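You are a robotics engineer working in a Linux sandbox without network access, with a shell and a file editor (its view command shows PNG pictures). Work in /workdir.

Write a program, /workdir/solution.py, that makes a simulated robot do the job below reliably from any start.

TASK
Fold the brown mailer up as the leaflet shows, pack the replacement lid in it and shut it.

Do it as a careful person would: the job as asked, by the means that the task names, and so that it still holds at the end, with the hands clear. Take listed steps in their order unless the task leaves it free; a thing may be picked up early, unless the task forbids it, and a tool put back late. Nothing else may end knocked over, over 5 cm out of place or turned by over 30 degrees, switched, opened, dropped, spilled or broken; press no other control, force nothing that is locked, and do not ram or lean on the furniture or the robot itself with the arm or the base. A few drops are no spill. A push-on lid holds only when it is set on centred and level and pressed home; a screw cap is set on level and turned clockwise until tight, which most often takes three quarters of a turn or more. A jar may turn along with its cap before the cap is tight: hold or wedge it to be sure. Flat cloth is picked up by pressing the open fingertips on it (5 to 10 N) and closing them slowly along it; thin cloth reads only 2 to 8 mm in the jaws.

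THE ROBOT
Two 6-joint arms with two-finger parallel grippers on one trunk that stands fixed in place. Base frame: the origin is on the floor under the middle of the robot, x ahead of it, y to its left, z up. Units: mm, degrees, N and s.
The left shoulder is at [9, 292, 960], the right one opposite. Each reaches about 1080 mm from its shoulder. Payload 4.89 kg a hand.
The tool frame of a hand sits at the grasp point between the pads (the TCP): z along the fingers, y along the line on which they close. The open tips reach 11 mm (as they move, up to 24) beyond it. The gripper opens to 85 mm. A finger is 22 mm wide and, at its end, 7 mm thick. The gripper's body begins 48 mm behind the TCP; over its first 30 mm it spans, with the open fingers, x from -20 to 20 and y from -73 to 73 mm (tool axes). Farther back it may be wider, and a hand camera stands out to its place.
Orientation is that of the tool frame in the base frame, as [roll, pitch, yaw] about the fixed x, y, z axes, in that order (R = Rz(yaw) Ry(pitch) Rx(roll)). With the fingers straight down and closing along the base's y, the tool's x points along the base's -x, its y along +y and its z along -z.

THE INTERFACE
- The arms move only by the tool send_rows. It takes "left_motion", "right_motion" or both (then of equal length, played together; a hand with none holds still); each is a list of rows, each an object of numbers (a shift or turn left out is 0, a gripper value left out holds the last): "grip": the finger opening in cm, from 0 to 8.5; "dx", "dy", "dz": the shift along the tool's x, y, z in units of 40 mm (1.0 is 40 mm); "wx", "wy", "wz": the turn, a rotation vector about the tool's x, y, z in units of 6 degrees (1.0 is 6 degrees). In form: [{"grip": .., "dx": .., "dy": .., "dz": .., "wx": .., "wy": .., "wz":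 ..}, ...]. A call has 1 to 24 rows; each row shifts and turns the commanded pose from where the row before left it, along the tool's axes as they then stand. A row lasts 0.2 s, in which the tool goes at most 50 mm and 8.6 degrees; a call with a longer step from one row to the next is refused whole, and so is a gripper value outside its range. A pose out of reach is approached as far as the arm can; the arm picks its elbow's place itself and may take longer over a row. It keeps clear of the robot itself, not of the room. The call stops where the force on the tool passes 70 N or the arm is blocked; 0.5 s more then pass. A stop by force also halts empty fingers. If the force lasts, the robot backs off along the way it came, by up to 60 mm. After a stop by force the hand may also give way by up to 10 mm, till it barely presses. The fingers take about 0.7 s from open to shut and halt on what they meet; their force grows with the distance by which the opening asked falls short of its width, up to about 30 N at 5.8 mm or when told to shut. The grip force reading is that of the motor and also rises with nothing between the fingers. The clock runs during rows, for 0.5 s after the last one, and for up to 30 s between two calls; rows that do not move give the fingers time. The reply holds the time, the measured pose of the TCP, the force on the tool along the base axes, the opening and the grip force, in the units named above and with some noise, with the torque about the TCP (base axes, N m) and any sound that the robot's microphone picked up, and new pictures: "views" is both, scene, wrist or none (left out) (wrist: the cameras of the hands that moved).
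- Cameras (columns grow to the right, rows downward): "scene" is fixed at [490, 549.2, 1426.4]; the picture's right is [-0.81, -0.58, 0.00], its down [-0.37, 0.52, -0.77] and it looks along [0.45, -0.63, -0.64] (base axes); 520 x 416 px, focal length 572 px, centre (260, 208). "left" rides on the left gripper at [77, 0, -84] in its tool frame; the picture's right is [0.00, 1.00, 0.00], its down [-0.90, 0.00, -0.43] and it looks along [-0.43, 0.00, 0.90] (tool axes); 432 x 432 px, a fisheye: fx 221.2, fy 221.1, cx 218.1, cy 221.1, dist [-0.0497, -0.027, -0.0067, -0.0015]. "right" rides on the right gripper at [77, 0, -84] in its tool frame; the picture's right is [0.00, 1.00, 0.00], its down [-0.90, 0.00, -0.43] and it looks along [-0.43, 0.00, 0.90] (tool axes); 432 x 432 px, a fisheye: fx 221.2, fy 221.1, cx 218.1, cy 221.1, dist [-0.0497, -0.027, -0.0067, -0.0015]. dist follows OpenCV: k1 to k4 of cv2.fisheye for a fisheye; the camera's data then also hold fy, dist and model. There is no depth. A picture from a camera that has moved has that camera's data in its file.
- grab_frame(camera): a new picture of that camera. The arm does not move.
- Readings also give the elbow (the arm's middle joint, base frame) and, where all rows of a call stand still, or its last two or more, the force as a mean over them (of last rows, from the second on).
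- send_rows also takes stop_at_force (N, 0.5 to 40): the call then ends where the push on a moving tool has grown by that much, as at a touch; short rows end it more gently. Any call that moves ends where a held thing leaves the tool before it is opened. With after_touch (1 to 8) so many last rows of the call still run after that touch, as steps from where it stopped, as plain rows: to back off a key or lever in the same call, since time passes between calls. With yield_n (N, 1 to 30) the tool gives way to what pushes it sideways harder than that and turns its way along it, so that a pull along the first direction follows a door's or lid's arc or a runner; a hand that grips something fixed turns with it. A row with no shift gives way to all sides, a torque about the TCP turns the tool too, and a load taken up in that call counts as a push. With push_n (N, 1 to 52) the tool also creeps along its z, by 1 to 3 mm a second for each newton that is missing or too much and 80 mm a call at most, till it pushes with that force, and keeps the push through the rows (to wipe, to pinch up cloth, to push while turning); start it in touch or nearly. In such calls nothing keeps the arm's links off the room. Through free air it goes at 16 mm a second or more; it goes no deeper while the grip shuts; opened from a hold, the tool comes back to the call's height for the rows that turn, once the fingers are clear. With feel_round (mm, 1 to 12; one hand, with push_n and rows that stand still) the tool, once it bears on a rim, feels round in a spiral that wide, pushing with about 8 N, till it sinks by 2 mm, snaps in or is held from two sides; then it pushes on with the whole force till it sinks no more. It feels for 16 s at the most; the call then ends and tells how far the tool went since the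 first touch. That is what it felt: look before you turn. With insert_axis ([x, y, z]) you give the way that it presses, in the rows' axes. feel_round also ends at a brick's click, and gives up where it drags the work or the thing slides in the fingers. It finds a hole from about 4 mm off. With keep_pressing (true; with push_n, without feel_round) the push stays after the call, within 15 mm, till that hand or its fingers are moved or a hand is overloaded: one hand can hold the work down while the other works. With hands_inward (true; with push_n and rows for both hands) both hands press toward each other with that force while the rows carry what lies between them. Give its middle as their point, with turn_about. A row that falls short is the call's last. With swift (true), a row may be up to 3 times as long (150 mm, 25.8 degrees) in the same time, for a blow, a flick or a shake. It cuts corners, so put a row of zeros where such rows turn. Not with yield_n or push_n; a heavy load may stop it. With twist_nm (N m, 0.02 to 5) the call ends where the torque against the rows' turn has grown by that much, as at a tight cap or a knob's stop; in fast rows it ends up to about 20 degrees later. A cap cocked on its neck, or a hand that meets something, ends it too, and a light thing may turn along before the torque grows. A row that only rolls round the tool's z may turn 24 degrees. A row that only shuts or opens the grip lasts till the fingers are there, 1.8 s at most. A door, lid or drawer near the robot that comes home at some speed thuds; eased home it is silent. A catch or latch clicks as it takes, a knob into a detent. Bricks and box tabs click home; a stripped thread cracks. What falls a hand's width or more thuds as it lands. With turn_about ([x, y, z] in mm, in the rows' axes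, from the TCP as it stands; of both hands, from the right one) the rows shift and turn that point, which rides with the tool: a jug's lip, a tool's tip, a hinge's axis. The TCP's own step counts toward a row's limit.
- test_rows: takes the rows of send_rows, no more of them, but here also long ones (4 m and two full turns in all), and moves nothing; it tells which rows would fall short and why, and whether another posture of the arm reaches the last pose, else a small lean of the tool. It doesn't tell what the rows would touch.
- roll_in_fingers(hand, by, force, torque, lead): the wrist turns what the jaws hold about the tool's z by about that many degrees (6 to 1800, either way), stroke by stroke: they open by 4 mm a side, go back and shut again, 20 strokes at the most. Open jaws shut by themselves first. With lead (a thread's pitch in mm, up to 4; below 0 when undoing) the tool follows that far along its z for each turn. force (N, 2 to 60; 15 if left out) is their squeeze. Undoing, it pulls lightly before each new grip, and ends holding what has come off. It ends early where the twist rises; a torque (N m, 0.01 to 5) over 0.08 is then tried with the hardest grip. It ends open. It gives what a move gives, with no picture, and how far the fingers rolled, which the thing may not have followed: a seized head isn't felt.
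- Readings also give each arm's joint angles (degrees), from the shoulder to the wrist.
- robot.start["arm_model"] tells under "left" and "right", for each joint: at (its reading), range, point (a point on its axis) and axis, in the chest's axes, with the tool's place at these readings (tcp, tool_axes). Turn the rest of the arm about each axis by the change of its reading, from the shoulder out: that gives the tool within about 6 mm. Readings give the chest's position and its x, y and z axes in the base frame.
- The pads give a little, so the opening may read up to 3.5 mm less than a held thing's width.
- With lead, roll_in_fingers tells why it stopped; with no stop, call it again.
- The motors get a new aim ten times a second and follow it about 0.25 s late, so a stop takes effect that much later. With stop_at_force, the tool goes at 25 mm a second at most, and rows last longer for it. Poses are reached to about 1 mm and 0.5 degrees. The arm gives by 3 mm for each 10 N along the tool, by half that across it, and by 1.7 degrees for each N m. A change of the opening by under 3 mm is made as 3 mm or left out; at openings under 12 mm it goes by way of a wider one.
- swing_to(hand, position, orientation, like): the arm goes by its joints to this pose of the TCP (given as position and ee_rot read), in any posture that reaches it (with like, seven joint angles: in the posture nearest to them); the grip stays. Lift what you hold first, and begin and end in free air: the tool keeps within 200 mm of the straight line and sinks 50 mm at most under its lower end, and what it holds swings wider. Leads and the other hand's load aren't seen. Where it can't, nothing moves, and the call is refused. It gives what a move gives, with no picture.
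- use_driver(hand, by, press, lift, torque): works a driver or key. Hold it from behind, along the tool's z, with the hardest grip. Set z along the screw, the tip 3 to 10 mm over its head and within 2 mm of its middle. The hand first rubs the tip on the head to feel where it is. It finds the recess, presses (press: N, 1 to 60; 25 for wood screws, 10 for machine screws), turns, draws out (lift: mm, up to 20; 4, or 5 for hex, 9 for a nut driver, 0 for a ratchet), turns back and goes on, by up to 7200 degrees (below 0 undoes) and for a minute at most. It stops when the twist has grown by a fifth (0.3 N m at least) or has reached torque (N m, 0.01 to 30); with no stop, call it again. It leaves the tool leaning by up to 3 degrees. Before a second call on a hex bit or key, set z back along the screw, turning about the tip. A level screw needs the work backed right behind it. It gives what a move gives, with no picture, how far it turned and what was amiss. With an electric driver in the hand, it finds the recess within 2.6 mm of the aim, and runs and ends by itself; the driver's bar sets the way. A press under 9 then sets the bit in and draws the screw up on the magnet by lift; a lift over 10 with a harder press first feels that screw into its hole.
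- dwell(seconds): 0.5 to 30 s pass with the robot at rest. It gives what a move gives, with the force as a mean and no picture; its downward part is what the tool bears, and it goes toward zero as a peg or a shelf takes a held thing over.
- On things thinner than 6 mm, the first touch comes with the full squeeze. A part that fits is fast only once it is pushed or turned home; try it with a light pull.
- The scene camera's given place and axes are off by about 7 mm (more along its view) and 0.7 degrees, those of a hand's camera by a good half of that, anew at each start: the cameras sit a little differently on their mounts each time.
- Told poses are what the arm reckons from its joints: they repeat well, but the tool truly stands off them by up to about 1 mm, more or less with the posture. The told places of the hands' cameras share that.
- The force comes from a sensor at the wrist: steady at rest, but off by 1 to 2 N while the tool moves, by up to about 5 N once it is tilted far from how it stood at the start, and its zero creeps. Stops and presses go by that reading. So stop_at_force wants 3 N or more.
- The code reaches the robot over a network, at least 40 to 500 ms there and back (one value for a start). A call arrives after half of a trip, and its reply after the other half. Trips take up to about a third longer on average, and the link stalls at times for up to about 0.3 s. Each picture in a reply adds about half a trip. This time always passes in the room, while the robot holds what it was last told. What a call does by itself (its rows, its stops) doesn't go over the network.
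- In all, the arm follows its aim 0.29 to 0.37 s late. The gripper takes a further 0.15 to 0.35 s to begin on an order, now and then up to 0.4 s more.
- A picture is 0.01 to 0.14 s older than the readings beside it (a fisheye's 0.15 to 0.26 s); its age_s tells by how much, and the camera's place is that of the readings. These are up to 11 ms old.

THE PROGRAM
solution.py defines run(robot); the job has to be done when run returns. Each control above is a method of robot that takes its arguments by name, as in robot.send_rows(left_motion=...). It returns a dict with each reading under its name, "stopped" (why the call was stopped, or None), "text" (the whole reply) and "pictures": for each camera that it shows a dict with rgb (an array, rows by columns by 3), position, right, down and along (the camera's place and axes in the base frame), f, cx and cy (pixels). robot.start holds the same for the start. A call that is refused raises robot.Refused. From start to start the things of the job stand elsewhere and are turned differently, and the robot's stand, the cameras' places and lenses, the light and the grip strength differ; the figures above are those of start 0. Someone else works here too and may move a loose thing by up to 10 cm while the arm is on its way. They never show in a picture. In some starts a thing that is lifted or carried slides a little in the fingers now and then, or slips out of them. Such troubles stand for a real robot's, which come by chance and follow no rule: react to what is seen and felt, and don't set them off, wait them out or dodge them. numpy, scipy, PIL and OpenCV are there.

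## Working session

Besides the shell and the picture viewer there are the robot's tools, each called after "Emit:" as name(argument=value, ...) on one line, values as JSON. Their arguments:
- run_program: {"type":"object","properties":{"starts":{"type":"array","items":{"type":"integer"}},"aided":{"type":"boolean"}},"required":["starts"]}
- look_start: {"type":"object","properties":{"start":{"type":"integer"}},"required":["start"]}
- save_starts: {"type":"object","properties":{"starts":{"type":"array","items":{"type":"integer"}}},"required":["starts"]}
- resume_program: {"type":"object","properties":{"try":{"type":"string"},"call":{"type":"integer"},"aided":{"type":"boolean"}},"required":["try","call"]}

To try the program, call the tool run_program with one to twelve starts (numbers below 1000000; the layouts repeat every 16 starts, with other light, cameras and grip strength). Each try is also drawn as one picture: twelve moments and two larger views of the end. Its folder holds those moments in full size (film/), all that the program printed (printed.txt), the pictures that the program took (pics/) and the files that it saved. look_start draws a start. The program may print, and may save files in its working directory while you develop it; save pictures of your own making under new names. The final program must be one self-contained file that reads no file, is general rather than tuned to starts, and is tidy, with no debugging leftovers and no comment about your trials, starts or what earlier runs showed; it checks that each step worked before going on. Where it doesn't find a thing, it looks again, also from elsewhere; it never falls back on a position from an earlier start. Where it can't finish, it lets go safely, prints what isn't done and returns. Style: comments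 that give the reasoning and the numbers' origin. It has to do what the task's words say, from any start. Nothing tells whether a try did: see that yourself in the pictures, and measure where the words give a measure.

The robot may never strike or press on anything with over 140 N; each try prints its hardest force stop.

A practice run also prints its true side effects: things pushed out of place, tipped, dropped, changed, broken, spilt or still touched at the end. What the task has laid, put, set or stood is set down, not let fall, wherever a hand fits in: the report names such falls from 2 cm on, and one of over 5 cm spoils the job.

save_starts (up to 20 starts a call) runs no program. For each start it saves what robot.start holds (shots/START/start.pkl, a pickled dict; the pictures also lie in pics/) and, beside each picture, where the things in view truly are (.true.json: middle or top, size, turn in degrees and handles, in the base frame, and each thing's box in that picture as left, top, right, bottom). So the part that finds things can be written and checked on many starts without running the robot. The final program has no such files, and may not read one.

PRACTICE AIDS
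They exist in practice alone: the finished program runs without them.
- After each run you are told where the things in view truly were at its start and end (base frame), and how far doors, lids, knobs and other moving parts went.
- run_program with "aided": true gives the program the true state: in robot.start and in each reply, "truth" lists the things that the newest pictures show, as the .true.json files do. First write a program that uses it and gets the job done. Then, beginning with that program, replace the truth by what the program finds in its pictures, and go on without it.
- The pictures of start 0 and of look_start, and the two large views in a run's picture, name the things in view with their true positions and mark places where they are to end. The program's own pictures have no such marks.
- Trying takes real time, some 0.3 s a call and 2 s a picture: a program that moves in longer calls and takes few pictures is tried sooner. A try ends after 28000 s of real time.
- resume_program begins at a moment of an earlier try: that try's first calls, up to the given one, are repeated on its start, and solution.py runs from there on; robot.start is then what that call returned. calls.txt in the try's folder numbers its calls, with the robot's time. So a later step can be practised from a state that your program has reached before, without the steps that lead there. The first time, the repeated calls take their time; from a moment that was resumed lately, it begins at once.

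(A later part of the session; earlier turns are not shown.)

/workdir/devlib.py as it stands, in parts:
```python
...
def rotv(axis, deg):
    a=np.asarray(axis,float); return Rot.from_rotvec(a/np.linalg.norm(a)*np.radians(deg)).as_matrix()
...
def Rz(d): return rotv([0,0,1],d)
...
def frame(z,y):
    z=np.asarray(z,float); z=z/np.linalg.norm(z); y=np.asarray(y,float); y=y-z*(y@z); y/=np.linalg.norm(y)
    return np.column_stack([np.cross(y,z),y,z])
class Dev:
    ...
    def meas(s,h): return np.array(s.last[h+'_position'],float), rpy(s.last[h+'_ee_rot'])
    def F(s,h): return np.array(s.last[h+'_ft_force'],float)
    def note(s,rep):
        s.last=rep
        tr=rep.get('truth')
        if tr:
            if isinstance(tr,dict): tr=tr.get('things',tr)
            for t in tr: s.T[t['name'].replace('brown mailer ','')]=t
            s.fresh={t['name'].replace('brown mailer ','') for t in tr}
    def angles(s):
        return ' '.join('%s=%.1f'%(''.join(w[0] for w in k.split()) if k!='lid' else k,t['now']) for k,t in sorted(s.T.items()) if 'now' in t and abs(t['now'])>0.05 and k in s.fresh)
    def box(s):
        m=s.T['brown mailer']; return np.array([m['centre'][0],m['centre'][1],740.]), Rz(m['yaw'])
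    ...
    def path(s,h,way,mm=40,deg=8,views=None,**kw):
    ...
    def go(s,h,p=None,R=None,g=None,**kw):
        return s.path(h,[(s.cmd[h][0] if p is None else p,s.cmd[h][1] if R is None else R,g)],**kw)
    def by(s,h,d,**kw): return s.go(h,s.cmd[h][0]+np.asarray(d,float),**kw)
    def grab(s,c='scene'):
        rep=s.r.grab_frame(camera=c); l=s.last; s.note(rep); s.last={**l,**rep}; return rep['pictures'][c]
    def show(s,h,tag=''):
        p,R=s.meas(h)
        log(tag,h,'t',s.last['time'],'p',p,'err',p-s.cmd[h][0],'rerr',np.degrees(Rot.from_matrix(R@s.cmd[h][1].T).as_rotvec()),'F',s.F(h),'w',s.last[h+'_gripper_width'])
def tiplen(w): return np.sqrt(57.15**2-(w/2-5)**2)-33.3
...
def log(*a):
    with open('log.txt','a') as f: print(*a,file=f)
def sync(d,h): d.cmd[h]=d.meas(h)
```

```bash
cd /workdir; ./lastlog
```

```text
/workdir/runs/010_start11/
   stopped: stopped in row 7 (right hand): the force on the tool changed by as muc
 right t 8.1 p [790.5 -24.6 765.1] err [ 0.  -0.3 -0.9] rerr [0.9 0.3 0. ] F [-10.5   2.2  31.3] w 0.0
h: 0.0
right_gripper_force: 20.9
right_joint angles: [6.3, 67.6, 0.0, 47.7, 90.5, 42.2, 57.9]
right_elbow: [450.1, -369.9, 1121.9]
right joints allow a turn about the tool's z of: [110.0, -230.0]
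chest position: [-0.7, -0.2, 960.1]
chest axes: [[1.0, 0.0, 0.001], [0.0, 1.0, 0.0], [-0.001, 0.0, 1.0]]
back
   stopped: stopped in row 7 (left hand): the force on the tool changed by as much
touch t 14.9 pad [ -28.5 -118.8    0.3] cmd [ -28.5 -118.8    0.3] w 0.0 FL [ 0.9 -0.2  1.2] FR [-6.4 -6.7 29.1] -0.0 [0. 0. 0.]
3 t 19.2 pad [ -28.5 -113.4    0.2] cmd [ -28.5 -112.8   -0. ] w 0.0 FL [ 0.3 -1.3  0.7] FR [-6.4 -6.3 29. ] -0.0 [0. 0. 0.]
4 t 20.1 pad [ -28.5 -112.9    0.2] cmd [ -28.5 -111.3   -0. ] w 0.0 FL [ 0.4 -3.1  0.8] FR [-6.4 -6.3 28.8] -0.0 [0. 0. 0.]
5 t 20.9 pad [ -28.6 -112.4    0.3] cmd [ -28.5 -109.8   -0. ] w 0.0 FL [ 0.5 -6.1  1.7] FR [-6.1 -5.8 28.5] -0.0 [0. 0. 0.]
6 t 21.8 pad [ -28.5 -111.6    0.1] cmd [ -28.5 -108.3   -0. ] w 0.0 FL [-0.1 -7.5  2. ] FR [-6.1 -3.8 28.1] -0.0 [0.5 0.9 0. ]
7 t 22.7 pad [ -28.6 -111.     0.1] cmd [ -28.5 -106.8   -0. ] w 0.0 FL [-0.1 -9.9  2.5] FR [-6.5 -0.  29.2] -0.0 [0.5 0.9 0. ]
slide- t 24.1 pad [ -30.4 -109.7    0.2] cmd [ -32.5 -106.8   -0. ] w 0.0 FL [ 4.4 -7.3  0.9] FR [-6.6  2.2 29.4] 0.0 [0.  2.2 0. ]
slide+ t 26.0 pad [ -28.  -109.1    0.3] cmd [ -26.5 -106.8   -0. ] w 0.0 FL [-6.8 -6.7  2.6] FR [-5.8  3.5 28.8] 0.1 [0.5 3.1 0. ]
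3 t 27.1 pad [ -27.4 -109.3    0.5] cmd [ -26.5 -106.7    2.6] w 0.0 FL [-4.1 -6.3 -1. ] FR [-6.2  2.8 30.3] 0.1 [0.5 3.1 0. ]
6 t 28.1 pad [ -27.3 -109.1    3.7] cmd [ -26.5 -106.5    5.2] w 0.0 FL [-2.5 -6.6 -1.8] FR [-6.2  3.  30.6] 3.5 [0.5 3.1 0. ]
10 t 29.2 pad [ -27.3 -108.6    6.5] cmd [ -26.5 -106.     8.7] w 0.0 FL [-2.2 -6.2 -2.3] FR [-6.4  2.9 30.6] 6.2 [0.5 3.1 0. ]
15 t 30.5 pad [ -27.2 -108.2   10.9] cmd [ -26.5 -105.1   13. ] w 0.0 FL [-1.7 -6.4 -2.8] FR [-6.2  3.  30.7] 9.4 [0.5 3.1 0. ]
released t 33.3 pad [ -26.1 -115.3   62.1] cmd [ -26.5 -115.1   63. ] w 0.0 FL [ 0.1  0.4 -0.7] FR [-6.1  2.8 30.7] -0.0 [0.5 3.1 0. ]
side
   stopped: stopped in row 7 (left hand): the force on the tool changed by as much
touch t 39.5 pad [ -27.4 -118.6    0.1] cmd [ -27.4 -118.6    0.1] w 0.0 FL [0.3 0.8 1.7] FR [-6.1  2.3 30.6] -0.0 [0.5 3.1 0. ]
3 t 43.8 pad [ -28.  -113.2    0.3] cmd [ -27.4 -112.6   -0.2] w 0.0 FL [-0.2 -1.   1.7] FR [-5.8  2.6 30.5] -0.0 [1.4 2.7 0. ]
4 t 44.6 pad [ -27.4 -111.6    0.2] cmd [ -27.4 -111.1   -0.2] w 0.0 FL [ 0.3 -1.5  1.7] FR [-6.1  2.8 30.8] -0.0 [1.4 2.7 0. ]
5 t 45.5 pad [ -27.6 -110.3    0.2] cmd [ -27.4 -109.6   -0.2] w 0.0 FL [-0.8 -2.9  2.3] FR [-5.9  2.7 30.4] -0.0 [1.4 2.7 0. ]
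6 t 46.3 pad [ -27.6 -110.2    0.1] cmd [ -27.4 -108.1   -0.2] w 0.0 FL [ 0.3 -5.4  2.4] FR [-5.8  3.  30.3] -0.0 [1.4 2.7 0. ]
7 t 47.2 pad [ -27.6 -110.2    0.1] cmd [ -27.4 -106.6   -0.2] w 0.0 FL [ -0.3 -10.1   3.4] FR [-6.1  3.2 30. ] -0.0 [1.4 2.7 0. ]
slide- t 48.7 pad [ -30.1 -110.     0.1] cmd [ -31.4 -106.6   -0.2] w 0.0 FL [ 3.2 -8.3  1.4] FR [-6.   4.5 29.7] 0.0 [0.5 3.1 0. ]
slide+ t 50.5 pad [ -26.7 -109.8    0.1] cmd [ -25.4 -106.6   -0.2] w 0.0 FL [-4.3 -9.5  4.1] FR [-5.9  5.  29.6] 0.0 [0.9 4.  0. ]
3 t 51.6 pad [ -26.7 -109.8    0.3] cmd [ -25.4 -106.5    2.4] w 0.0 FL [-1.9 -6.9 -0.3] FR [-5.7  4.7 30. ] 0.2 [0.9 4.  0. ]
6 t 52.7 pad [ -26.9 -109.5    3.3] cmd [ -25.4 -106.3    5. ] w 0.0 FL [-2.7 -9.4 -1.1] FR [-5.7  5.1 29.5] 3.3 [0.9 4.  0. ]
10 t 53.8 pad [ -26.6 -109.3    6.5] cmd [ -25.4 -105.9    8.5] w 0.0 FL [-3.1 -9.3 -1.3] FR [-5.6  5.2 29.8] 6.3 [0.9 4.  0. ]
15 t 55.0 pad [ -26.5 -108.6   10.9] cmd [ -25.4 -104.9   12.8] w 0.0 FL [-2.9 -9.6 -1.1] FR [-4.5  6.  29.3] 9.5 [0.9 4.  0. ]
released t 57.0 pad [ -25.9 -115.1   62. ] cmd [ -25.4 -114.9   62.8] w 0.0 FL [-0.2 -0.2 -0.4] FR [-4.   5.1 29. ] -0.0 [0.9 4.  0. ]
pad
   stopped: stopped in row 7 (left hand): the force on the tool changed by as much
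touch t 63.1 pad [ -27.8 -119.1    1.3] cmd [ -27.8 -119.1    1.3] w 39.9 FL [ 0.2 -0.8  0.3] FR [-3.9  4.7 29.9] -0.0 [0.9 4.  0. ]
3 t 67.4 pad [ -28.1 -113.1    0.9] cmd [ -27.8 -113.1    1. ] w 39.9 FL [-1.1 -0.9  2.1] FR [-4.1  4.7 30. ] -0.0 [0.9 4.  0. ]
4 t 68.3 pad [ -28.3 -111.7    0.9] cmd [ -27.8 -111.6    1. ] w 39.9 FL [ 0.3 -1.5  1.8] FR [-4.1  4.8 29.7] -0.0 [0.9 4.  0. ]
5 t 69.1 pad [ -28.1 -110.3    0.8] cmd [ -27.8 -110.1    1. ] w 39.9 FL [ 0.3 -1.3  1.5] FR [-4.   4.6 29.6] -0.0 [0.9 4.  0. ]
6 t 70.0 pad [ -28.4 -109.3    1. ] cmd [ -27.8 -108.6    1. ] w 40.3 FL [ 0.4 -2.9  2. ] FR [-4.2  5.  29.5] -0.0 [0.9 4.  0. ]
7 t 70.8 pad [ -28.4 -108.9    0.9] cmd [ -27.8 -107.1    1. ] w 41.2 FL [ 0.4 -6.4  2.1] FR [-4.2  4.8 29.6] -0.0 [0.9 4.  0. ]
8 t 71.7 pad [ -28.3 -108.7    0.9] cmd [ -27.8 -105.6    1. ] w 41.6 FL [-0.5 -9.5  2.5] FR [-4.   5.1 29.6] -0.0 [0.9 4.  0. ]
slide- t 73.2 pad [ -30.9 -108.3    0.9] cmd [ -31.8 -105.6    1. ] w 41.2 FL [ 4.2 -8.4  1.1] FR [-4.4  5.3 29.1] 0.0 [0.9 4.  0. ]
slide+ t 75.0 pad [ -28.5 -108.2    0.4] cmd [ -25.8 -105.6    1. ] w 41.6 FL [-6.4 -9.4  3.5] FR [-3.9  6.7 28.9] 0.0 [0.9 4.  0. ]
3 t 76.1 pad [ -28.2 -108.2    1.6] cmd [ -25.8 -105.5    3.5] w 41.6 FL [-4.6 -9.1 -0.8] FR [-3.8  6.5 29.1] 0.8 [0.9 4.  0. ]
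6 t 77.2 pad [ -27.9 -107.9    3.5] cmd [ -25.8 -105.2    6.1] w 41.6 FL [-4.7 -9.5 -1.1] FR [-3.8  6.8 29.1] 3.0 [0.9 4.  0. ]
10 t 78.3 pad [ -27.6 -107.8    7.1] cmd [ -25.8 -104.7    9.5] w 41.2 FL [-1.7 -8.8 -1.4] FR [-3.8  7.  29.1] 6.2 [0.9 4.  0. ]
15 t 79.6 pad [ -27.8 -106.8   11.6] cmd [ -25.8 -103.7   13.6] w 41.6 FL [-3.2 -9.8 -1.3] FR [-3.8  6.6 29.2] 10.4 [0.9 4.  0. ]
released t 81.5 pad [ -26.1 -113.2   63. ] cmd [ -25.8 -113.7   63.6] w 39.9 FL [ 0.4 -0.3 -0.1] FR [-3.5  6.2 29.2] -0.0 [0.9 4.  0. ]
```

```bash
cd /workdir; cat > solution.py <<'EOF'
import sys, os
sys.path.insert(0,'/workdir')
from devlib import *
def run(robot):
    d=Dev(robot)
    c,B=d.box()
    W=lambda x,y,z:c+B@np.array([x,y,z],float)
    V=lambda *v:B@np.array(v,float)
    X=-45
    Rr=frame(V(-1,0,-0.7),V(0,-1,0))
    if Rr[2,0]<0: Rr=Rr@Rz(180)
    tip=lambda R,p:p-23.5*R[:,2]
    d.go('right',tip(Rr,W(X+25,75,120)),Rr,0)
    d.go('right',tip(Rr,W(X+25,48,20)),Rr,0)
    d.by('right',[0,0,-20],mm=2,stop_at_force=4)
    d.note(robot.send_rows(right_motion=[{}]*5,push_n=30,keep_pressing=True,insert_axis=list(Rr.T@[0,0,-1.]))); d.show('right')
    Rl=B@frame([0,0,-1],[1,0,0])
    if Rl[:,0]@V(0,-1,0)<0: Rl=Rl@Rz(180)
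    off=np.array([-11,0,23.5]); w=0
    pad=lambda R,p:p-R@off
    d.go('left',pad(Rl,W(X,-119,60)),Rl,w); sync(d,'left')
    d.go('left',pad(Rl,W(X,-119,10)),Rl); sync(d,'left')
    F0=d.F('left')
    d.by('left',[0,0,-14],mm=2,stop_at_force=4)
    def rep(tag):
        p,R=d.meas('left'); q,Q=d.cmd['left']
        log(tag,'t',d.last['time'],'pad',B.T@(p+R@off-c),'FL',B.T@(d.F('left')-F0),'Tq',B.T@np.array(d.last['left_ft_torque'])*100,d.angles(),B.T@(d.box()[0]-c))
    d.by('left',[0,0,-0.3])
    d.by('left',V(0,3,0))
    for i in range(10):
        d.by('left',V(0,1.5,0)); 
        if (B.T@(d.F('left')-F0))[1]<-6: break
    p0=d.cmd['left'][0]+Rl@off; H=W(0,-56.5,0); ax=V(-1,0,0)
    for a in (10,20,30,45,55):
        d.path('left',[(pad(Rl,H+rotv(ax,b)@(p0-H)),Rl) for b in (a-6,a-3,a)],mm=2,views='wrist'); rep(a)
    def wait():
        for t in (3,20):
            d.note(robot.dwell(seconds=t)); d.grab('left'); rep('  +%d'%t)
    d.go('left',pad(Rl,W(X,-92,25)),mm=5,views='wrist'); rep('down')
    d.go('left',pad(Rl,W(X,-125,8)),mm=10,views='wrist'); rep('released'); wait()
    if d.T['front wall']['now']<10: return
    for th,hold in ((90,0),(90,25),(110,0),(130,0),(130,25),(150,0)):
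        way=[(pad(Rl,W(X,-125,8)),Rl),(pad(Rl,W(X,-100,15)),Rl),(pad(Rl,W(X,-80,30)),Rl),(pad(Rl,W(X,-58,40)),Rl)]
        for a in range(100,th+1,10):
            r=np.radians(a)
            way.append((pad(Rl,W(X,-56.5-42*np.cos(r)-1.5*np.sin(r),1.5+42*np.sin(r)-1.5*np.cos(r))),Rl))
        d.path('left',way,mm=7,views='wrist'); rep('at %d'%th)
        if hold: d.note(robot.dwell(seconds=hold)); rep('held')
        d.path('left',way[::-1],mm=15,views='wrist'); rep('released'); wait()
    d.by('left',[0,0,150]); d.by('right',[0,0,150])
EOF
```

```text
(no output)
```

Emit:
run_program(starts=[11], aided=true)

```text
start 11: the program ran to its end; ended at 58 s after 24 calls; force stops 0; side effects: post box is still touched; picture: runs/011_start11/film.png
truly, at the start (base frame, mm): brown mailer middle [751.0, -46.0, 741.0], turned -63.0 degrees; replacement lid middle [854.0, -381.0, 756.0], turned 141.0 degrees; brown mailer inside top [754.0, -45.0, 743.0], turned -63.0 degrees; brown mailer left inner wall middle [666.0, 120.0, 741.0], turned to 0.0 degrees (shut 90.0, open 0.0); brown mailer left wall top middle [681.0, 92.0, 741.0], turned to 0.0 degrees (shut 90.0, open 0.0); brown mailer left front ear middle [624.0, 18.0, 741.0], turned to -0.0 degrees (shut 90.0, open 0.0); brown mailer left outer wall middle [695.0, 63.0, 741.0], turned to -0.0 degrees (shut 90.0, open 0.0); brown mailer right front ear middle [728.0, -187.0, 741.0], turned to -0.0 degrees (shut 90.0, open 0.0); brown mailer left back ear middle [774.0, 94.0, 741.0], turned to 0.0 degrees (shut 90.0, open 0.0); brown mailer front wall middle [675.0, -85.0, 741.0], turned to 0.0 degrees (shut 90.0, open 0.0); brown mailer right inner wall middle [835.0, -213.0, 741.0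], turned to 0.0 degrees (shut 90.0, open 0.0); brown mailer right wall top middle [821.0, -184.0, 741.0], turned to 0.0 degrees (shut 90.0, open 0.0); brown mailer right outer wall middle [806.0, -156.0, 741.0], turned to -0.0 degrees (shut 90.0, open 0.0); brown mailer left lid wing middle [856.0, 123.0, 741.0], turned to 0.0 degrees (shut 90.0, open 0.0)
truly, at the end (base frame, mm): brown mailer middle [752.0, -46.0, 741.0], turned -64.0 degrees; replacement lid middle [854.0, -381.0, 756.0], turned 141.0 degrees; brown mailer inside top [756.0, -44.0, 743.0], turned -64.0 degrees; brown mailer back wall middle [829.0, -7.0, 742.0], turned to 0.2 degrees (shut 90.0, open 0.0); brown mailer front wall middle [676.0, -84.0, 742.0], turned to 0.5 degrees (shut 90.0, open 0.0); brown mailer left front ear middle [626.0, 20.0, 742.0], turned to -0.0 degrees (shut 90.0, open 0.0); brown mailer left back ear middle [777.0, 95.0, 742.0], turned to 0.0 degrees (shut 90.0, open 0.0); brown mailer right back ear middle [879.0, -111.0, 742.0], turned to 0.0 degrees (shut 90.0, open 0.0); brown mailer lid middle [904.0, 30.0, 742.0], turned to -0.1 degrees (shut 90.0, open 0.0); brown mailer left outer wall middle [698.0, 64.0, 742.0], turned to 0.1 degrees (shut 90.0, open 0.0); brown mailer right outer wall middle [807.0, -155.0, 742.0], turned to 0.0 degrees (shut 90.0, open 0.0); brown mailer left lid wing middle [859.0, 123.0, 742.0], turned to -0.0 degrees (shut 90.0, open 0.0); brown mailer right lid wing middle [951.0, -62.0, 742.0], turned to -0.0 degrees (shut 90.0, open 0.0); brown mailer left wall top middle [683.0, 93.0, 742.0], turned to -0.0 degrees (shut 90.0, open 0.0); brown mailer right wall top middle [821.0, -184.0, 742.0], turned to -0.0 degrees (shut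 90.0, open 0.0); brown mailer right front ear middle [728.0, -186.0, 742.0], turned to -0.0 degrees (shut 90.0, open 0.0)
truly, parts that move: brown mailer left inner wall turns from 90 (shut) to 0 (open) degrees: 0 at the start, 0 to 0 on the way, 0 at the end; brown mailer left wall top turns from 90 (shut) to 0 (open) degrees: 0 at the start, 0 to 0 on the way, -0 at the end; brown mailer left front ear turns from 90 (shut) to 0 (open) degrees: -0 at the start, -0 to -0 on the way, -0 at the end; brown mailer left outer wall turns from 90 (shut) to 0 (open) degrees: -0 at the start, -0 to 0.1 on the way, 0.1 at the end; brown mailer right front ear turns from 90 (shut) to 0 (open) degrees: -0 at the start, -0 to -0 on the way, -0 at the end; brown mailer left back ear turns from 90 (shut) to 0 (open) degrees: 0 at the start, 0 to 0 on the way, 0 at the end; brown mailer front wall turns from 90 (shut) to 0 (open) degrees: 0 at the start, 0 to 4.9 on the way, 0.5 at the end; brown mailer right inner wall turns from 90 (shut) to 0 (open) degrees: 0 at the start, 0 to 0 on the way, 0 at the end
```

```bash
cd /workdir; ./lastlog 150
```

```text
/workdir/runs/011_start11/
   stopped: stopped in row 7 (right hand): the force on the tool changed by as muc
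 right t 8.0 p [793.1 -23.6 764.3] err [-0.1 -0.3 -0.9] rerr [0.9 0.3 0.2] F [-10.2   2.1  30.7] w 0.0
   stopped: stopped in row 7 (left hand): the force on the tool changed by as much
10 t 22.2 pad [ -45.2 -112.1    6.2] FL [-0.3 -5.7 -1.3] Tq [-6.7  0.1 -1. ] bw=0.4 fw=4.9 [0.5 0.9 0. ]
20 t 24.1 pad [ -44.6 -107.8   17.5] FL [-0.1  0.3 -0.2] Tq [ 0.4 -5.8 -1. ] bw=0.2 fw=0.5 low=0.1 [0.5 0.9 0. ]
30 t 26.0 pad [ -44.6 -103.7   25.6] FL [ 0.   0.1 -0.5] Tq [ 4.4 -4.5 -1. ] bw=0.2 fw=0.5 low=0.1 [0.5 0.9 0. ]
45 t 28.5 pad [-44.2 -95.   37.4] FL [-0.1 -0.   0.4] Tq [ 5.3 -7.2 -1. ] bw=0.2 fw=0.5 low=0.1 lid=-0.1 [0.5 0.9 0. ]
55 t 30.4 pad [-44.7 -87.4  43.2] FL [-0.2  0.1  0. ] Tq [ 2.2 -9.  -1. ] bw=0.2 fw=0.5 low=0.1 lid=-0.1 [0.5 0.9 0. ]
down t 31.9 pad [-45.  -92.2  24. ] FL [-0.1  0.3  0.3] Tq [ 1.3 -6.3 -1. ] bw=0.2 fw=0.5 low=0.1 lid=-0.1 [0.5 0.9 0. ]
released t 33.4 pad [ -44.9 -125.3    6.2] FL [0.5 0.3 0.2] Tq [-0.9  2.7  0. ] bw=0.2 fw=0.5 low=0.1 lid=-0.1 [0.5 0.9 0. ]
  +3 t 37.0 pad [ -44.8 -125.1    6.3] FL [0.3 0.2 0.3] Tq [2.7 0.9 0. ] bw=0.2 fw=0.5 low=0.1 lid=-0.1 [0.5 0.9 0. ]
  +20 t 57.6 pad [ -44.8 -125.1    6.3] FL [0.9 0.4 0.5] Tq [-1.3  8.5  0. ] bw=0.2 fw=0.5 low=0.1 lid=-0.1 [0.5 0.9 0. ]
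```

```bash
cd /workdir; python3 - <<'EOF'
s=open('solution.py').read()
s=s.replace("""    Rl=B@frame([0,0,-1],[1,0,0])
    if Rl[:,0]@V(0,-1,0)<0: Rl=Rl@Rz(180)
    off=np.array([-11,0,23.5]); w=0
""","""    Rl=B@Rx(7)@frame([0,0,-1],[0,-1,0]); w=30
    off=np.array([0,15,tiplen(w)])
""").replace("[1]<-6","[1]<-9")
open('solution.py','w').write(s)
EOF
```

```text
(no output)
```

Emit:
run_program(starts=[11], aided=true)

```text
start 11: the program ran to its end; ended at 303 s after 67 calls; force stops 0; side effects: none; picture: runs/012_start11/film.png
truly, at the start (base frame, mm): brown mailer middle [751.0, -46.0, 741.0], turned -63.0 degrees; replacement lid middle [854.0, -381.0, 756.0], turned 141.0 degrees; brown mailer inside top [754.0, -45.0, 743.0], turned -63.0 degrees; brown mailer left inner wall middle [666.0, 120.0, 741.0], turned to 0.0 degrees (shut 90.0, open 0.0); brown mailer left wall top middle [681.0, 92.0, 741.0], turned to 0.0 degrees (shut 90.0, open 0.0); brown mailer left front ear middle [624.0, 18.0, 741.0], turned to -0.0 degrees (shut 90.0, open 0.0); brown mailer left outer wall middle [695.0, 63.0, 741.0], turned to -0.0 degrees (shut 90.0, open 0.0); brown mailer right front ear middle [728.0, -187.0, 741.0], turned to -0.0 degrees (shut 90.0, open 0.0); brown mailer left back ear middle [774.0, 94.0, 741.0], turned to 0.0 degrees (shut 90.0, open 0.0); brown mailer front wall middle [675.0, -85.0, 741.0], turned to 0.0 degrees (shut 90.0, open 0.0); brown mailer right inner wall middle [835.0, -213.0, 741.0], turned to 0.0 degrees (shut 90.0, open 0.0); brown mailer right wall top middle [821.0, -184.0, 741.0], turned to 0.0 degrees (shut 90.0, open 0.0); brown mailer right outer wall middle [806.0, -156.0, 741.0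], turned to -0.0 degrees (shut 90.0, open 0.0); brown mailer left lid wing middle [856.0, 123.0, 741.0], turned to 0.0 degrees (shut 90.0, open 0.0)
truly, at the end (base frame, mm): brown mailer middle [755.0, -45.0, 742.0], turned -64.0 degrees; replacement lid middle [854.0, -381.0, 756.0], turned 141.0 degrees; brown mailer inside top [758.0, -44.0, 743.0], turned -64.0 degrees; brown mailer back wall middle [831.0, -8.0, 742.0], turned to 0.1 degrees (shut 90.0, open 0.0); brown mailer front wall middle [682.0, -81.0, 756.0], turned to 31.1 degrees (shut 90.0, open 0.0); brown mailer left front ear middle [632.0, 22.0, 756.0], turned to -0.8 degrees (shut 90.0, open 0.0); brown mailer left back ear middle [780.0, 95.0, 742.0], turned to 0.1 degrees (shut 90.0, open 0.0); brown mailer right back ear middle [881.0, -111.0, 742.0], turned to 0.0 degrees (shut 90.0, open 0.0); brown mailer lid middle [907.0, 29.0, 742.0], turned to -0.1 degrees (shut 90.0, open 0.0); brown mailer left outer wall middle [701.0, 65.0, 742.0], turned to 0.2 degrees (shut 90.0, open 0.0); brown mailer right outer wall middle [808.0, -155.0, 742.0], turned to 0.1 degrees (shut 90.0, open 0.0); brown mailer right front ear middle [733.0, -184.0, 756.0], turned to -0.8 degrees (shut 90.0, open 0.0); brown mailer left wall top middle [686.0, 94.0, 742.0], turned to -0.0 degrees (shut 90.0, open 0.0); brown mailer left lid wing middle [862.0, 122.0, 742.0], turned to -0.0 degrees (shut 90.0, open 0.0); brown mailer right lid wing middle [953.0, -63.0, 742.0], turned to -0.0 degrees (shut 90.0, open 0.0); brown mailer left inner wall middle [672.0, 122.0, 742.0], turned to -0.0 degrees (shut 90.0, open 0.0)
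truly, parts that move: brown mailer left inner wall turns from 90 (shut) to 0 (open) degrees: 0 at the start, 0 to 0 on the way, -0 at the end; brown mailer left wall top turns from 90 (shut) to 0 (open) degrees: 0 at the start, 0 to 0 on the way, -0 at the end; brown mailer left front ear turns from 90 (shut) to 0 (open) degrees: -0 at the start, -8 to -0 on the way, -0.8 at the end; brown mailer left outer wall turns from 90 (shut) to 0 (open) degrees: -0 at the start, -0 to 0.6 on the way, 0.2 at the end; brown mailer right front ear turns from 90 (shut) to 0 (open) degrees: -0 at the start, -8 to -0 on the way, -0.8 at the end; brown mailer left back ear turns from 90 (shut) to 0 (open) degrees: 0 at the start, 0 to 0.1 on the way, 0.1 at the end; brown mailer front wall turns from 90 (shut) to 0 (open) degrees: 0 at the start, 0 to 139.2 on the way, 31.1 at the end; brown mailer right inner wall turns from 90 (shut) to 0 (open) degrees: 0 at the start, 0 to 0 on the way, 0 at the end
```

```bash
cd /workdir; ./lastlog 150
```

```text
/workdir/runs/012_start11/
   stopped: stopped in row 7 (right hand): the force on the tool changed by as muc
 right t 8.0 p [793.1 -23.6 764.3] err [-0.1 -0.3 -0.9] rerr [0.9 0.3 0.2] F [-10.2   2.1  30.7] w 0.0
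   stopped: stopped in row 7 (left hand): the force on the tool changed by as much
10 t 24.2 pad [ -46.4 -108.9    7.7] FL [-1.6 -8.4 -1.7] Tq [-25.9   2.  -11. ] bw=0.1 fw=6.5 [0.  2.2 0. ]
20 t 26.1 pad [ -46.  -107.3   16.1] FL [ -2.5 -10.8  -1.6] Tq [-25.1  -0.7 -13. ] bw=1.6 fw=10.6 lbe=0.1 low=0.3 row=0.1 [0.5 3.1 0. ]
30 t 28.0 pad [ -45.9 -104.5   24.2] FL [ -1.1 -13.7  -0.8] Tq [-30.4  -0.2 -15. ] bw=2.8 fw=15.3 lbe=0.1 low=0.6 row=0.4 [0.9 4.  0. ]
45 t 30.3 pad [-45.8 -95.5  35.9] FL [ -1.6 -11.1   2.7] Tq [-32.2  -1.5 -13. ] bw=0.3 fw=37.2 lbe=0.1 low=0.6 row=0.4 [0.9 4.  0. ]
55 t 32.2 pad [-45.7 -88.7  43. ] FL [ -3.9 -12.    6.8] Tq [-33.1  -1.1 -17. ] bw=0.3 fw=47.1 lbe=0.1 low=0.6 row=0.4 [0.9 4.  0. ]
down t 34.3 pad [-45.7 -99.4  27.9] FL [ -4.3 -18.1   9. ] Tq [-56.4  -2.7 -19. ] bw=0.3 fw=28.0 lbe=0.1 low=0.6 row=0.4 [0.9 4.  0. ]
released t 35.8 pad [ -45.4 -124.8    7.4] FL [-0.7  0.6  1.4] Tq [ 4.9 -1.4  1. ] bw=0.3 fw=11.0 lbe=0.1 low=0.6 row=0.4 [0.9 4.  0. ]
  +3 t 39.3 pad [ -45.1 -124.9    7.2] FL [-0.4  0.5  1.6] Tq [ 0.9 -2.7  0. ] bw=0.2 fw=10.8 lbe=0.1 low=0.6 row=0.4 [0.9 4.  0. ]
  +20 t 60.0 pad [ -45.  -125.     7.2] FL [-0.4  0.4  1.3] Tq [-4.1 -8.  -1. ] bw=0.2 fw=10.8 lbe=0.1 low=0.5 row=0.4 [0.9 4.  0. ]
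at 90 t 64.1 pad [-45.1 -58.8  38.9] FL [ 0.2 -2.3 -0.4] Tq [-8.5 -1.3 -4. ] bw=0.4 fw=80.2 lbe=0.1 low=0.5 lid=-0.1 row=0.4 [0.9 4.  0. ]
released t 66.3 pad [ -45.3 -124.1    7.9] FL [0.6 2.  1.3] Tq [-1.8  0.9 -3. ] bw=0.3 fw=11.8 lbe=0.1 low=0.5 lid=-0.1 row=0.4 [0.9 4.  0. ]
  +3 t 69.9 pad [ -45.4 -124.3    7.9] FL [1.  0.5 1.2] Tq [ 2.7  0.9 -2. ] bw=0.3 fw=11.8 lbe=0.1 low=0.5 lid=-0.1 row=0.4 [0.9 4.  0. ]
  +20 t 90.5 pad [ -45.6 -124.4    7.9] FL [0.4 0.5 1.2] Tq [-4.5 -2.2 -3. ] bw=0.2 fw=11.8 lbe=0.1 low=0.5 lid=-0.1 row=0.3 [0.9 4.  0. ]
at 90 t 93.8 pad [-45.  -59.5  39.3] FL [ 1.8 -3.1 -0.6] Tq [ 2.7 -3.6 -2. ] bw=1.0 fw=78.6 lbe=0.1 low=0.5 lid=-0.1 row=0.3 [0.9 4.  0. ]
held t 119.4 pad [-45.  -58.6  39.3] FL [ 0.2 -2.9 -1.2] Tq [10.7 -3.2 -4. ] bw=0.9 fw=79.7 lbe=0.1 low=0.5 lid=-0.1 rbe=0.1 row=0.3 [0.9 4.  0. ]
released t 121.5 pad [ -45.7 -124.3    7.6] FL [0.5 1.9 1.5] Tq [ 6.7  2.2 -2. ] bw=0.3 fw=11.6 lbe=0.1 low=0.5 lid=-0.1 rbe=0.1 row=0.3 [0.9 4.  0. ]
  +3 t 125.0 pad [ -45.7 -124.4    7.6] FL [0.5 1.3 1.6] Tq [ 4.9 -1.4 -2. ] bw=0.3 fw=11.5 lbe=0.1 low=0.5 lid=-0.1 rbe=0.1 row=0.3 [0.9 4.  0. ]
  +20 t 145.7 pad [ -45.8 -124.5    7.6] FL [0.8 0.6 1.6] Tq [ 5.4  1.7 -3. ] bw=0.2 fw=11.5 lbe=0.1 low=0.5 lid=-0.1 rbe=0.1 row=0.3 [0.9 4.  0. ]
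at 110 t 149.8 pad [-45.1 -45.4  39.8] FL [ 2.6 -5.3 -0.5] Tq [ 2.2 -2.3 -4. ] bw=0.9 fw=98.7 lbe=0.1 low=0.5 rbe=0.1 row=0.3 [0.9 4.  0. ]
released t 152.3 pad [ -45.3 -123.8    7.7] FL [0.9 2.2 1.8] Tq [-0.8  7.2 -2. ] bw=0.3 fw=11.9 lbe=0.1 low=0.5 lid=-0.1 rbe=0.1 row=0.3 [0.9 4.  0. ]
  +3 t 155.9 pad [ -45.4 -124.     7.7] FL [1.4 1.6 1.7] Tq [-1.7  7.6 -3. ] bw=0.3 fw=11.9 lbe=0.1 low=0.5 lid=-0.1 rbe=0.1 row=0.3 [0.9 4.  0. ]
  +20 t 176.5 pad [ -45.4 -124.     7.7] FL [1.2 1.  1.6] Tq [-0.4  8.1 -2. ] bw=0.2 fw=11.8 lbe=0.1 low=0.5 lid=-0.1 rbe=0.1 row=0.3 [0.9 4.  0. ]
at 130 t 181.4 pad [-45.2 -31.2  34. ] FL [-0.6 -4.4  1.3] Tq [-10.2   8.6  -5. ] bw=0.3 fw=121.8 lbe=0.1 low=0.5 rbe=0.1 row=0.3 [0.9 4.  0. ]
released t 184.3 pad [ -45.5 -124.     7.7] FL [0.5 2.2 1.1] Tq [-1.3  4.  -3. ] bw=0.2 fw=12.0 lbe=0.1 low=0.5 rbe=0.1 row=0.3 [0.9 4.  0. ]
  +3 t 187.9 pad [ -45.4 -124.1    7.7] FL [0.5 1.3 0.7] Tq [-4.4  4.5 -3. ] bw=0.2 fw=12.0 lbe=0.1 low=0.5 rbe=0.1 row=0.3 [0.9 4.  0. ]
  +20 t 208.5 pad [ -45.4 -124.1    7.8] FL [0.8 1.1 1. ] Tq [-5.8  6.3 -2. ] bw=0.2 fw=12.0 lbe=0.1 low=0.4 lid=-0.1 row=0.3 [0.9 4.  0. ]
at 130 t 213.5 pad [-45.1 -31.   34.1] FL [-0.5 -4.1  0.6] Tq [-12.5   4.1  -5. ] bw=0.3 fw=121.7 lbe=0.1 low=0.4 rbe=0.1 row=0.3 [0.9 4.  0. ]
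held t 239.1 pad [-45.1 -30.8  34. ] FL [ 0.2 -2.6  0.6] Tq [-5.4  0.5 -3. ] bw=0.3 fw=122.3 lbe=0.1 low=0.4 lid=-0.1 row=0.3 [0.9 4.  0. ]
released t 241.9 pad [ -45.3 -123.3    7.2] FL [-0.   2.1  1.4] Tq [ 1.3 -1.8 -1. ] bw=0.2 fw=11.3 lbe=0.1 low=0.4 lid=-0.1 row=0.3 [0.9 4.  0. ]
  +3 t 245.5 pad [ -45.3 -123.5    7.3] FL [-0.   1.3  1.1] Tq [ 2.2 -2.3 -1. ] bw=0.2 fw=11.3 lbe=0.1 low=0.4 lid=-0.1 row=0.3 [0.9 4.  0. ]
  +20 t 266.1 pad [ -45.2 -123.5    7.3] FL [0.4 1.2 1.1] Tq [-4.  -1.3 -2. ] bw=0.2 fw=11.3 lbe=0.1 low=0.4 lid=-0.1 row=0.3 [0.9 4.  0. ]
at 150 t 272.5 pad [-44.9 -21.7  26.9] FL [-1.9 -5.8  7.9] Tq [-22.3   4.6  -7. ] bw=0.3 fw=139.2 lbe=0.1 lfe=-8.0 low=0.2 rfe=-8.0 row=0.1 [0.9 4.  0
released t 275.8 pad [ -45.  -123.6    7.3] FL [0.6 2.  1.8] Tq [ 1.3 -1.8 -3. ] bw=0.2 fw=11.2 lbe=0.1 lfe=-0.8 low=0.2 rfe=-0.8 row=0.1 [0.9 4.  0. 
  +3 t 279.4 pad [ -45.1 -123.6    7.3] FL [0.9 1.2 1.4] Tq [-3.2 -4.  -3. ] bw=0.2 fw=11.2 lbe=0.1 lfe=-0.8 low=0.2 rfe=-0.8 row=0.1 [0.9 4.  0. ]
  +20 t 300.1 pad [ -45.2 -123.6    7.3] FL [0.6 0.7 1.2] Tq [ 0.9 -2.7 -3. ] bw=0.2 fw=11.2 lbe=0.1 lfe=-0.8 low=0.2 lid=-0.1 rfe=-0.8 row=0.1 [0.9 4
```

```bash
cd /workdir; python3 - <<'EOF'
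s=open('solution.py').read()
i=s.index("    def wait():")
s=s[:i]+'''    def wait(ts=(3,20)):
        for t in ts:
            d.note(robot.dwell(seconds=t)); d.grab('left'); rep('  +%d'%t)
    d.by('left',V(0,-3,25),mm=5,views='wrist'); rep('released'); wait()
    d.go('left',pad(Rl,W(X,-135,70)),Rl,0)
    Rl=B@Rx(0)@frame([0,0,-1],[0,-1,0]); off=np.array([0,-6.5,23.5])
    d.go('left',pad(Rl,W(X,-125,8)),Rl,mm=15)
    for th,hold in ((70,0),(90,0),(90,25),(90,0),(110,0),(130,0),(130,25),(140,0)):
        way=[(pad(Rl,W(X,-125,8)),Rl)]
        for a in range(20,th+1,10):
            r=np.radians(a); rr=45
            way.append((pad(Rl,W(X,-56.5-rr*np.cos(r)-1.5*np.sin(r)-(6 if a<100 else 0),1.5+rr*np.sin(r)-1.5*np.cos(r)-(30*np.cos(r) if a<90 else 0)*np.sin(r))),Rl))
        d.path('left',way,mm=10,views='wrist'); rep('at %d'%th)
        if hold: d.note(robot.dwell(seconds=hold)); rep('held')
        d.path('left',way[::-1],mm=15,views='wrist'); rep('released'); wait((3,20) if th in (90,130,140) else (3,))
    wait((30,30))
    d.by('left',[0,0,150]); d.by('right',[0,0,150])
'''
s=s.replace("'Tq',B.T@np.array(d.last['left_ft_torque'])*100,d.angles()","d.T['front wall']['now'],d.T['left front ear']['now']")
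open('solution.py','w').write(s)
EOF
```

```text
(no output)
```

Emit:
run_program(starts=[11], aided=true)

```text
start 11: the program ran to its end; ended at 381 s after 79 calls; force stops 1, the hardest at 70 N; side effects: none; picture: runs/013_start11/film.png
truly, at the start (base frame, mm): brown mailer middle [751.0, -46.0, 741.0], turned -63.0 degrees; replacement lid middle [854.0, -381.0, 756.0], turned 141.0 degrees; brown mailer inside top [754.0, -45.0, 743.0], turned -63.0 degrees; brown mailer left inner wall middle [666.0, 120.0, 741.0], turned to 0.0 degrees (shut 90.0, open 0.0); brown mailer left wall top middle [681.0, 92.0, 741.0], turned to 0.0 degrees (shut 90.0, open 0.0); brown mailer left front ear middle [624.0, 18.0, 741.0], turned to -0.0 degrees (shut 90.0, open 0.0); brown mailer left outer wall middle [695.0, 63.0, 741.0], turned to -0.0 degrees (shut 90.0, open 0.0); brown mailer right front ear middle [728.0, -187.0, 741.0], turned to -0.0 degrees (shut 90.0, open 0.0); brown mailer left back ear middle [774.0, 94.0, 741.0], turned to 0.0 degrees (shut 90.0, open 0.0); brown mailer front wall middle [675.0, -85.0, 741.0], turned to 0.0 degrees (shut 90.0, open 0.0); brown mailer right inner wall middle [835.0, -213.0, 741.0], turned to 0.0 degrees (shut 90.0, open 0.0); brown mailer right wall top middle [821.0, -184.0, 741.0], turned to 0.0 degrees (shut 90.0, open 0.0); brown mailer right outer wall middle [806.0, -156.0, 741.0], turned to -0.0 degrees (shut 90.0, open 0.0); brown mailer left lid wing middle [856.0, 123.0, 741.0], turned to 0.0 degrees (shut 90.0, open 0.0)
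truly, at the end (base frame, mm): brown mailer middle [767.0, -40.0, 742.0], turned -65.0 degrees; replacement lid middle [854.0, -381.0, 756.0], turned 141.0 degrees; brown mailer inside top [770.0, -38.0, 743.0], turned -65.0 degrees; brown mailer back wall middle [845.0, -4.0, 742.0], turned to 0.0 degrees (shut 90.0, open 0.0); brown mailer front wall middle [691.0, -75.0, 752.0], turned to 20.7 degrees (shut 90.0, open 0.0); brown mailer left front ear middle [644.0, 29.0, 751.0], turned to -0.0 degrees (shut 90.0, open 0.0); brown mailer right back ear middle [892.0, -109.0, 742.0], turned to 0.2 degrees (shut 90.0, open 0.0); brown mailer left back ear middle [795.0, 100.0, 742.0], turned to 0.2 degrees (shut 90.0, open 0.0); brown mailer right outer wall middle [819.0, -151.0, 742.0], turned to 0.0 degrees (shut 90.0, open 0.0); brown mailer left outer wall middle [715.0, 71.0, 742.0], turned to 0.0 degrees (shut 90.0, open 0.0); brown mailer lid middle [920.0, 32.0, 742.0], turned to -0.0 degrees (shut 90.0, open 0.0); brown mailer right front ear middle [741.0, -179.0, 751.0], turned to -0.0 degrees (shut 90.0, open 0.0); brown mailer right wall top middle [832.0, -180.0, 742.0], turned to -0.0 degrees (shut 90.0, open 0.0); brown mailer left wall top middle [701.0, 100.0, 742.0], turned to -0.0 degrees (shut 90.0, open 0.0); brown mailer right lid wing middle [965.0, -62.0, 742.0], turned to 0.0 degrees (shut 90.0, open 0.0); brown mailer left lid wing middle [878.0, 125.0, 742.0], turned to 0.0 degrees (shut 90.0, open 0.0)
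truly, parts that move: brown mailer left inner wall turns from 90 (shut) to 0 (open) degrees: 0 at the start, 0 to 0 on the way, -0 at the end; brown mailer left wall top turns from 90 (shut) to 0 (open) degrees: 0 at the start, 0 to 0 on the way, -0 at the end; brown mailer left front ear turns from 90 (shut) to 0 (open) degrees: -0 at the start, -0 to -0 on the way, -0 at the end; brown mailer left outer wall turns from 90 (shut) to 0 (open) degrees: -0 at the start, -0 to 0.6 on the way, 0 at the end; brown mailer right front ear turns from 90 (shut) to 0 (open) degrees: -0 at the start, -0 to -0 on the way, -0 at the end; brown mailer left back ear turns from 90 (shut) to 0 (open) degrees: 0 at the start, 0 to 0.4 on the way, 0.2 at the end; brown mailer front wall turns from 90 (shut) to 0 (open) degrees: 0 at the start, 0 to 47.1 on the way, 20.7 at the end; brown mailer right inner wall turns from 90 (shut) to 0 (open) degrees: 0 at the start, 0 to 0 on the way, 0 at the end
```

```bash
cd /workdir; ./lastlog 110 | tail -n +9
```

```text
55 t 32.2 pad [-45.7 -88.7  43. ] FL [ -3.9 -12.    6.8] 47.1 0.0 [0.9 4.  0. ]
released t 34.1 pad [-45.3 -87.1  65.7] FL [ 0.2  0.1 -0.9] 19.4 0.0 [0.9 4.  0. ]
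  +3 t 37.6 pad [-45.3 -87.1  65.6] FL [ 0.7  0.4 -0.9] 19.4 0.0 [0.9 4.  0. ]
  +20 t 58.3 pad [-45.3 -87.1  65.6] FL [ 0.2  0.6 -0.7] 19.3 -0.0 [0.9 4.  0. ]
   stopped: stopped in row 6 (right hand): the force on the tool passed its limit 
at 70 t 63.3 pad [ -45.8 -108.9    7.9] FL [0.4 0.1 0.4] 20.8 -0.0 [2.3 8.9 0. ]
released t 66.0 pad [ -44.2 -125.2    8.2] FL [0.1 0.8 0.3] 18.3 -0.0 [ 2.4 15.6  0. ]
  +3 t 69.6 pad [ -44.3 -124.9    8.2] FL [0.3 1.  0. ] 18.3 -0.0 [ 2.4 15.6  0. ]
at 90 t 73.4 pad [-44.6 -64.9  46.7] FL [ 0.6  0.3 -0.1] 20.2 -0.0 [ 2.4 15.6  0. ]
released t 76.1 pad [ -44.5 -126.4    8.6] FL [0.4 0.5 0. ] 20.2 -0.0 [ 2.4 15.6  0. ]
  +3 t 79.6 pad [ -44.5 -126.2    8.7] FL [0.7 0.7 0.2] 20.2 -0.0 [ 2.4 15.6  0. ]
  +20 t 100.3 pad [ -44.5 -126.2    8.7] FL [0.7 0.7 0.1] 20.2 -0.0 [ 2.4 15.6  0. ]
at 90 t 103.2 pad [-44.3 -64.7  46.6] FL [ 0.6  0.1 -0.4] 20.2 -0.0 [ 2.4 15.6  0. ]
held t 128.8 pad [-44.4 -64.8  46.8] FL [ 0.6  0.1 -0.1] 20.2 -0.0 [ 2.4 15.6  0. ]
released t 131.5 pad [ -44.6 -126.1    8.2] FL [ 0.4  0.4 -0.2] 20.2 -0.0 [ 2.4 15.6  0. ]
  +3 t 135.0 pad [ -44.6 -126.     8.3] FL [0.6 0.5 0. ] 20.2 -0.0 [ 2.4 15.6  0. ]
  +20 t 155.7 pad [ -44.6 -126.     8.3] FL [ 0.6  0.7 -0.1] 20.1 -0.0 [ 2.4 15.6  0. ]
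at 90 t 158.6 pad [-44.9 -64.8  47.1] FL [ 0.8 -0.1  0.5] 20.8 -0.0 [ 1.5 16.1  0. ]
released t 161.3 pad [ -44.2 -125.7    8.8] FL [0.6 0.5 0.3] 20.8 -0.0 [ 1.5 16.1  0. ]
  +3 t 164.9 pad [ -44.3 -125.8    8.6] FL [0.3 0.4 0.5] 20.8 -0.0 [ 1.5 16.1  0. ]
  +20 t 185.5 pad [ -44.3 -125.8    8.7] FL [0.9 0.4 0.2] 20.8 -0.0 [ 1.5 16.1  0. ]
at 110 t 189.1 pad [-44.3 -43.5  45.3] FL [0.5 0.1 0. ] 20.9 -0.0 [ 1.5 16.1  0. ]
released t 192.1 pad [ -44.1 -125.7    8.6] FL [0.8 0.9 0.2] 20.9 -0.0 [ 1.5 16.1  0. ]
  +3 t 195.7 pad [ -44.1 -125.5    8.7] FL [0.3 1.1 0.6] 20.9 -0.0 [ 1.5 16.1  0. ]
at 130 t 199.7 pad [-44.8 -29.2  38.1] FL [0.8 0.  0.2] 20.9 -0.0 [ 1.9 17.   0. ]
released t 203.2 pad [ -44.6 -125.5    8.7] FL [0.4 0.1 0.2] 20.9 -0.0 [ 1.9 17.   0. ]
  +3 t 206.7 pad [ -44.5 -125.6    8.6] FL [ 0.3  0.5 -0.1] 20.9 -0.0 [ 1.9 17.   0. ]
  +20 t 227.4 pad [ -44.5 -125.6    8.6] FL [0.6 0.1 0.4] 20.9 -0.0 [ 1.9 17.   0. ]
at 130 t 231.3 pad [-44.6 -28.6  37.6] FL [ 0.4  0.  -0.2] 20.9 -0.0 [ 1.9 17.   0. ]
held t 256.9 pad [-44.6 -28.8  37.7] FL [ 0.5 -0.   0.3] 20.9 -0.0 [ 1.9 17.   0. ]
released t 260.4 pad [ -44.7 -125.3    8.6] FL [0.  0.3 0.1] 20.9 -0.0 [ 1.9 17.   0. ]
  +3 t 263.9 pad [ -44.8 -125.2    8.6] FL [0.3 0.5 0. ] 20.9 -0.0 [ 1.9 17.   0. ]
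  +20 t 284.6 pad [ -44.8 -125.2    8.6] FL [ 0.5  0.5 -0.1] 20.8 -0.0 [ 1.9 17.   0. ]
at 140 t 288.7 pad [-44.4 -23.2  32.1] FL [ 0.2 -0.3  0.9] 20.8 -0.0 [ 1.9 17.   0. ]
released t 292.4 pad [ -44.6 -125.3    8. ] FL [ 0.4 -0.1  0.4] 20.8 -0.0 [ 1.9 17.   0. ]
  +3 t 296.0 pad [ -44.6 -125.2    8.2] FL [0.2 0.2 0.5] 20.8 -0.0 [ 1.9 17.   0. ]
  +20 t 316.6 pad [ -44.6 -125.2    8.2] FL [ 0.4 -0.1  0.5] 20.8 -0.0 [ 1.9 17.   0. ]
  +30 t 347.2 pad [ -44.6 -125.2    8.2] FL [ 0.4 -0.   0.2] 20.8 -0.0 [ 1.9 17.   0. ]
  +30 t 377.8 pad [ -44.6 -125.2    8.2] FL [ 0.4 -0.3  0.3] 20.7 -0.0 [ 1.9 17.   0. ]
```

```bash
cd /workdir; sed -n 18,28p runs/013_start11/calls.txt; cat > solution.py <<'EOF'
import sys, os
sys.path.insert(0,'/workdir')
from devlib import *
def run(robot):
    d=Dev(robot); d.grab('left')
    c,B=d.box()
    W=lambda x,y,z:c+B@np.array([x,y,z],float)
    V=lambda *v:B@np.array(v,float)
    X=-40
    Rr=d.cmd['right'][1]
    tip=lambda R,p:p-23.5*R[:,2]
    d.by('right',[0,0,30]); sync(d,'right')
    d.go('right',tip(Rr,W(45,10,20)),Rr,0)
    d.by('right',[0,0,-20],mm=2,stop_at_force=4)
    d.note(robot.send_rows(right_motion=[{}]*5,push_n=30,keep_pressing=True,insert_axis=list(Rr.T@[0,0,-1.]))); d.show('right')
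    Rl=B@frame([0,0,-1],[1,0,0])
    if Rl[:,0]@V(0,-1,0)<0: Rl=Rl@Rz(180)
    off=np.array([-11,0,23.5])
    pad=lambda R,p:p-R@off
    d.go('left',pad(Rl,W(X,-125,80)),Rl,0); sync(d,'left')
    d.go('left',pad(Rl,W(X,-125,8)),Rl,0); F0=d.F('left')
    def rep(tag):
        p,R=d.meas('left')
        log(tag,'pad',B.T@(p+R@off-c),'FL',B.T@(d.F('left')-F0),d.T['front wall']['now'],d.T['left front ear']['now'],d.T['brown mailer']['tilt'],B.T@(d.box()[0]-c))
    for th,hold in ((70,0),(90,0),(90,25),(90,0),(110,0),(130,0),(130,25),(145,0)):
        a0=d.T['front wall']['now']
        way=[(pad(Rl,W(X,-120,max(4,57*np.sin(np.radians(a0))-14))),Rl)]
        for a in range(10*int(a0/10)+10,th+1,5):
            r=np.radians(a); rr=45
            if a<90: p=W(X,-56.5-57.5*np.cos(r)-1.5*np.sin(r),57.5*np.sin(r)-12)
            else: p=W(X,-56.5-rr*np.cos(r)-1.5*np.sin(r),1.5+rr*np.sin(r)-1.5*np.cos(r))
            way.append((pad(Rl,p),Rl))
        d.path('left',way,mm=10,views='wrist'); rep('at %d'%th)
        if hold: d.note(robot.dwell(seconds=hold)); rep('held')
        d.path('left',way[::-1],mm=15,views='wrist'); rep('released'); sync(d,'left')
    d.note(robot.dwell(seconds=30)); d.grab('left'); rep('+30')
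    d.by('left',[0,0,150]); d.by('right',[0,0,150],views='both'); rep('end')
EOF
```

```text
18 28.0 s send_rows
19 30.3 s send_rows
20 32.2 s send_rows
21 34.1 s send_rows
22 37.6 s dwell
23 37.7 s grab_frame
24 58.3 s dwell
25 58.3 s grab_frame
26 60.0 s send_rows
27 61.7 s send_rows
28 63.3 s send_rows
```

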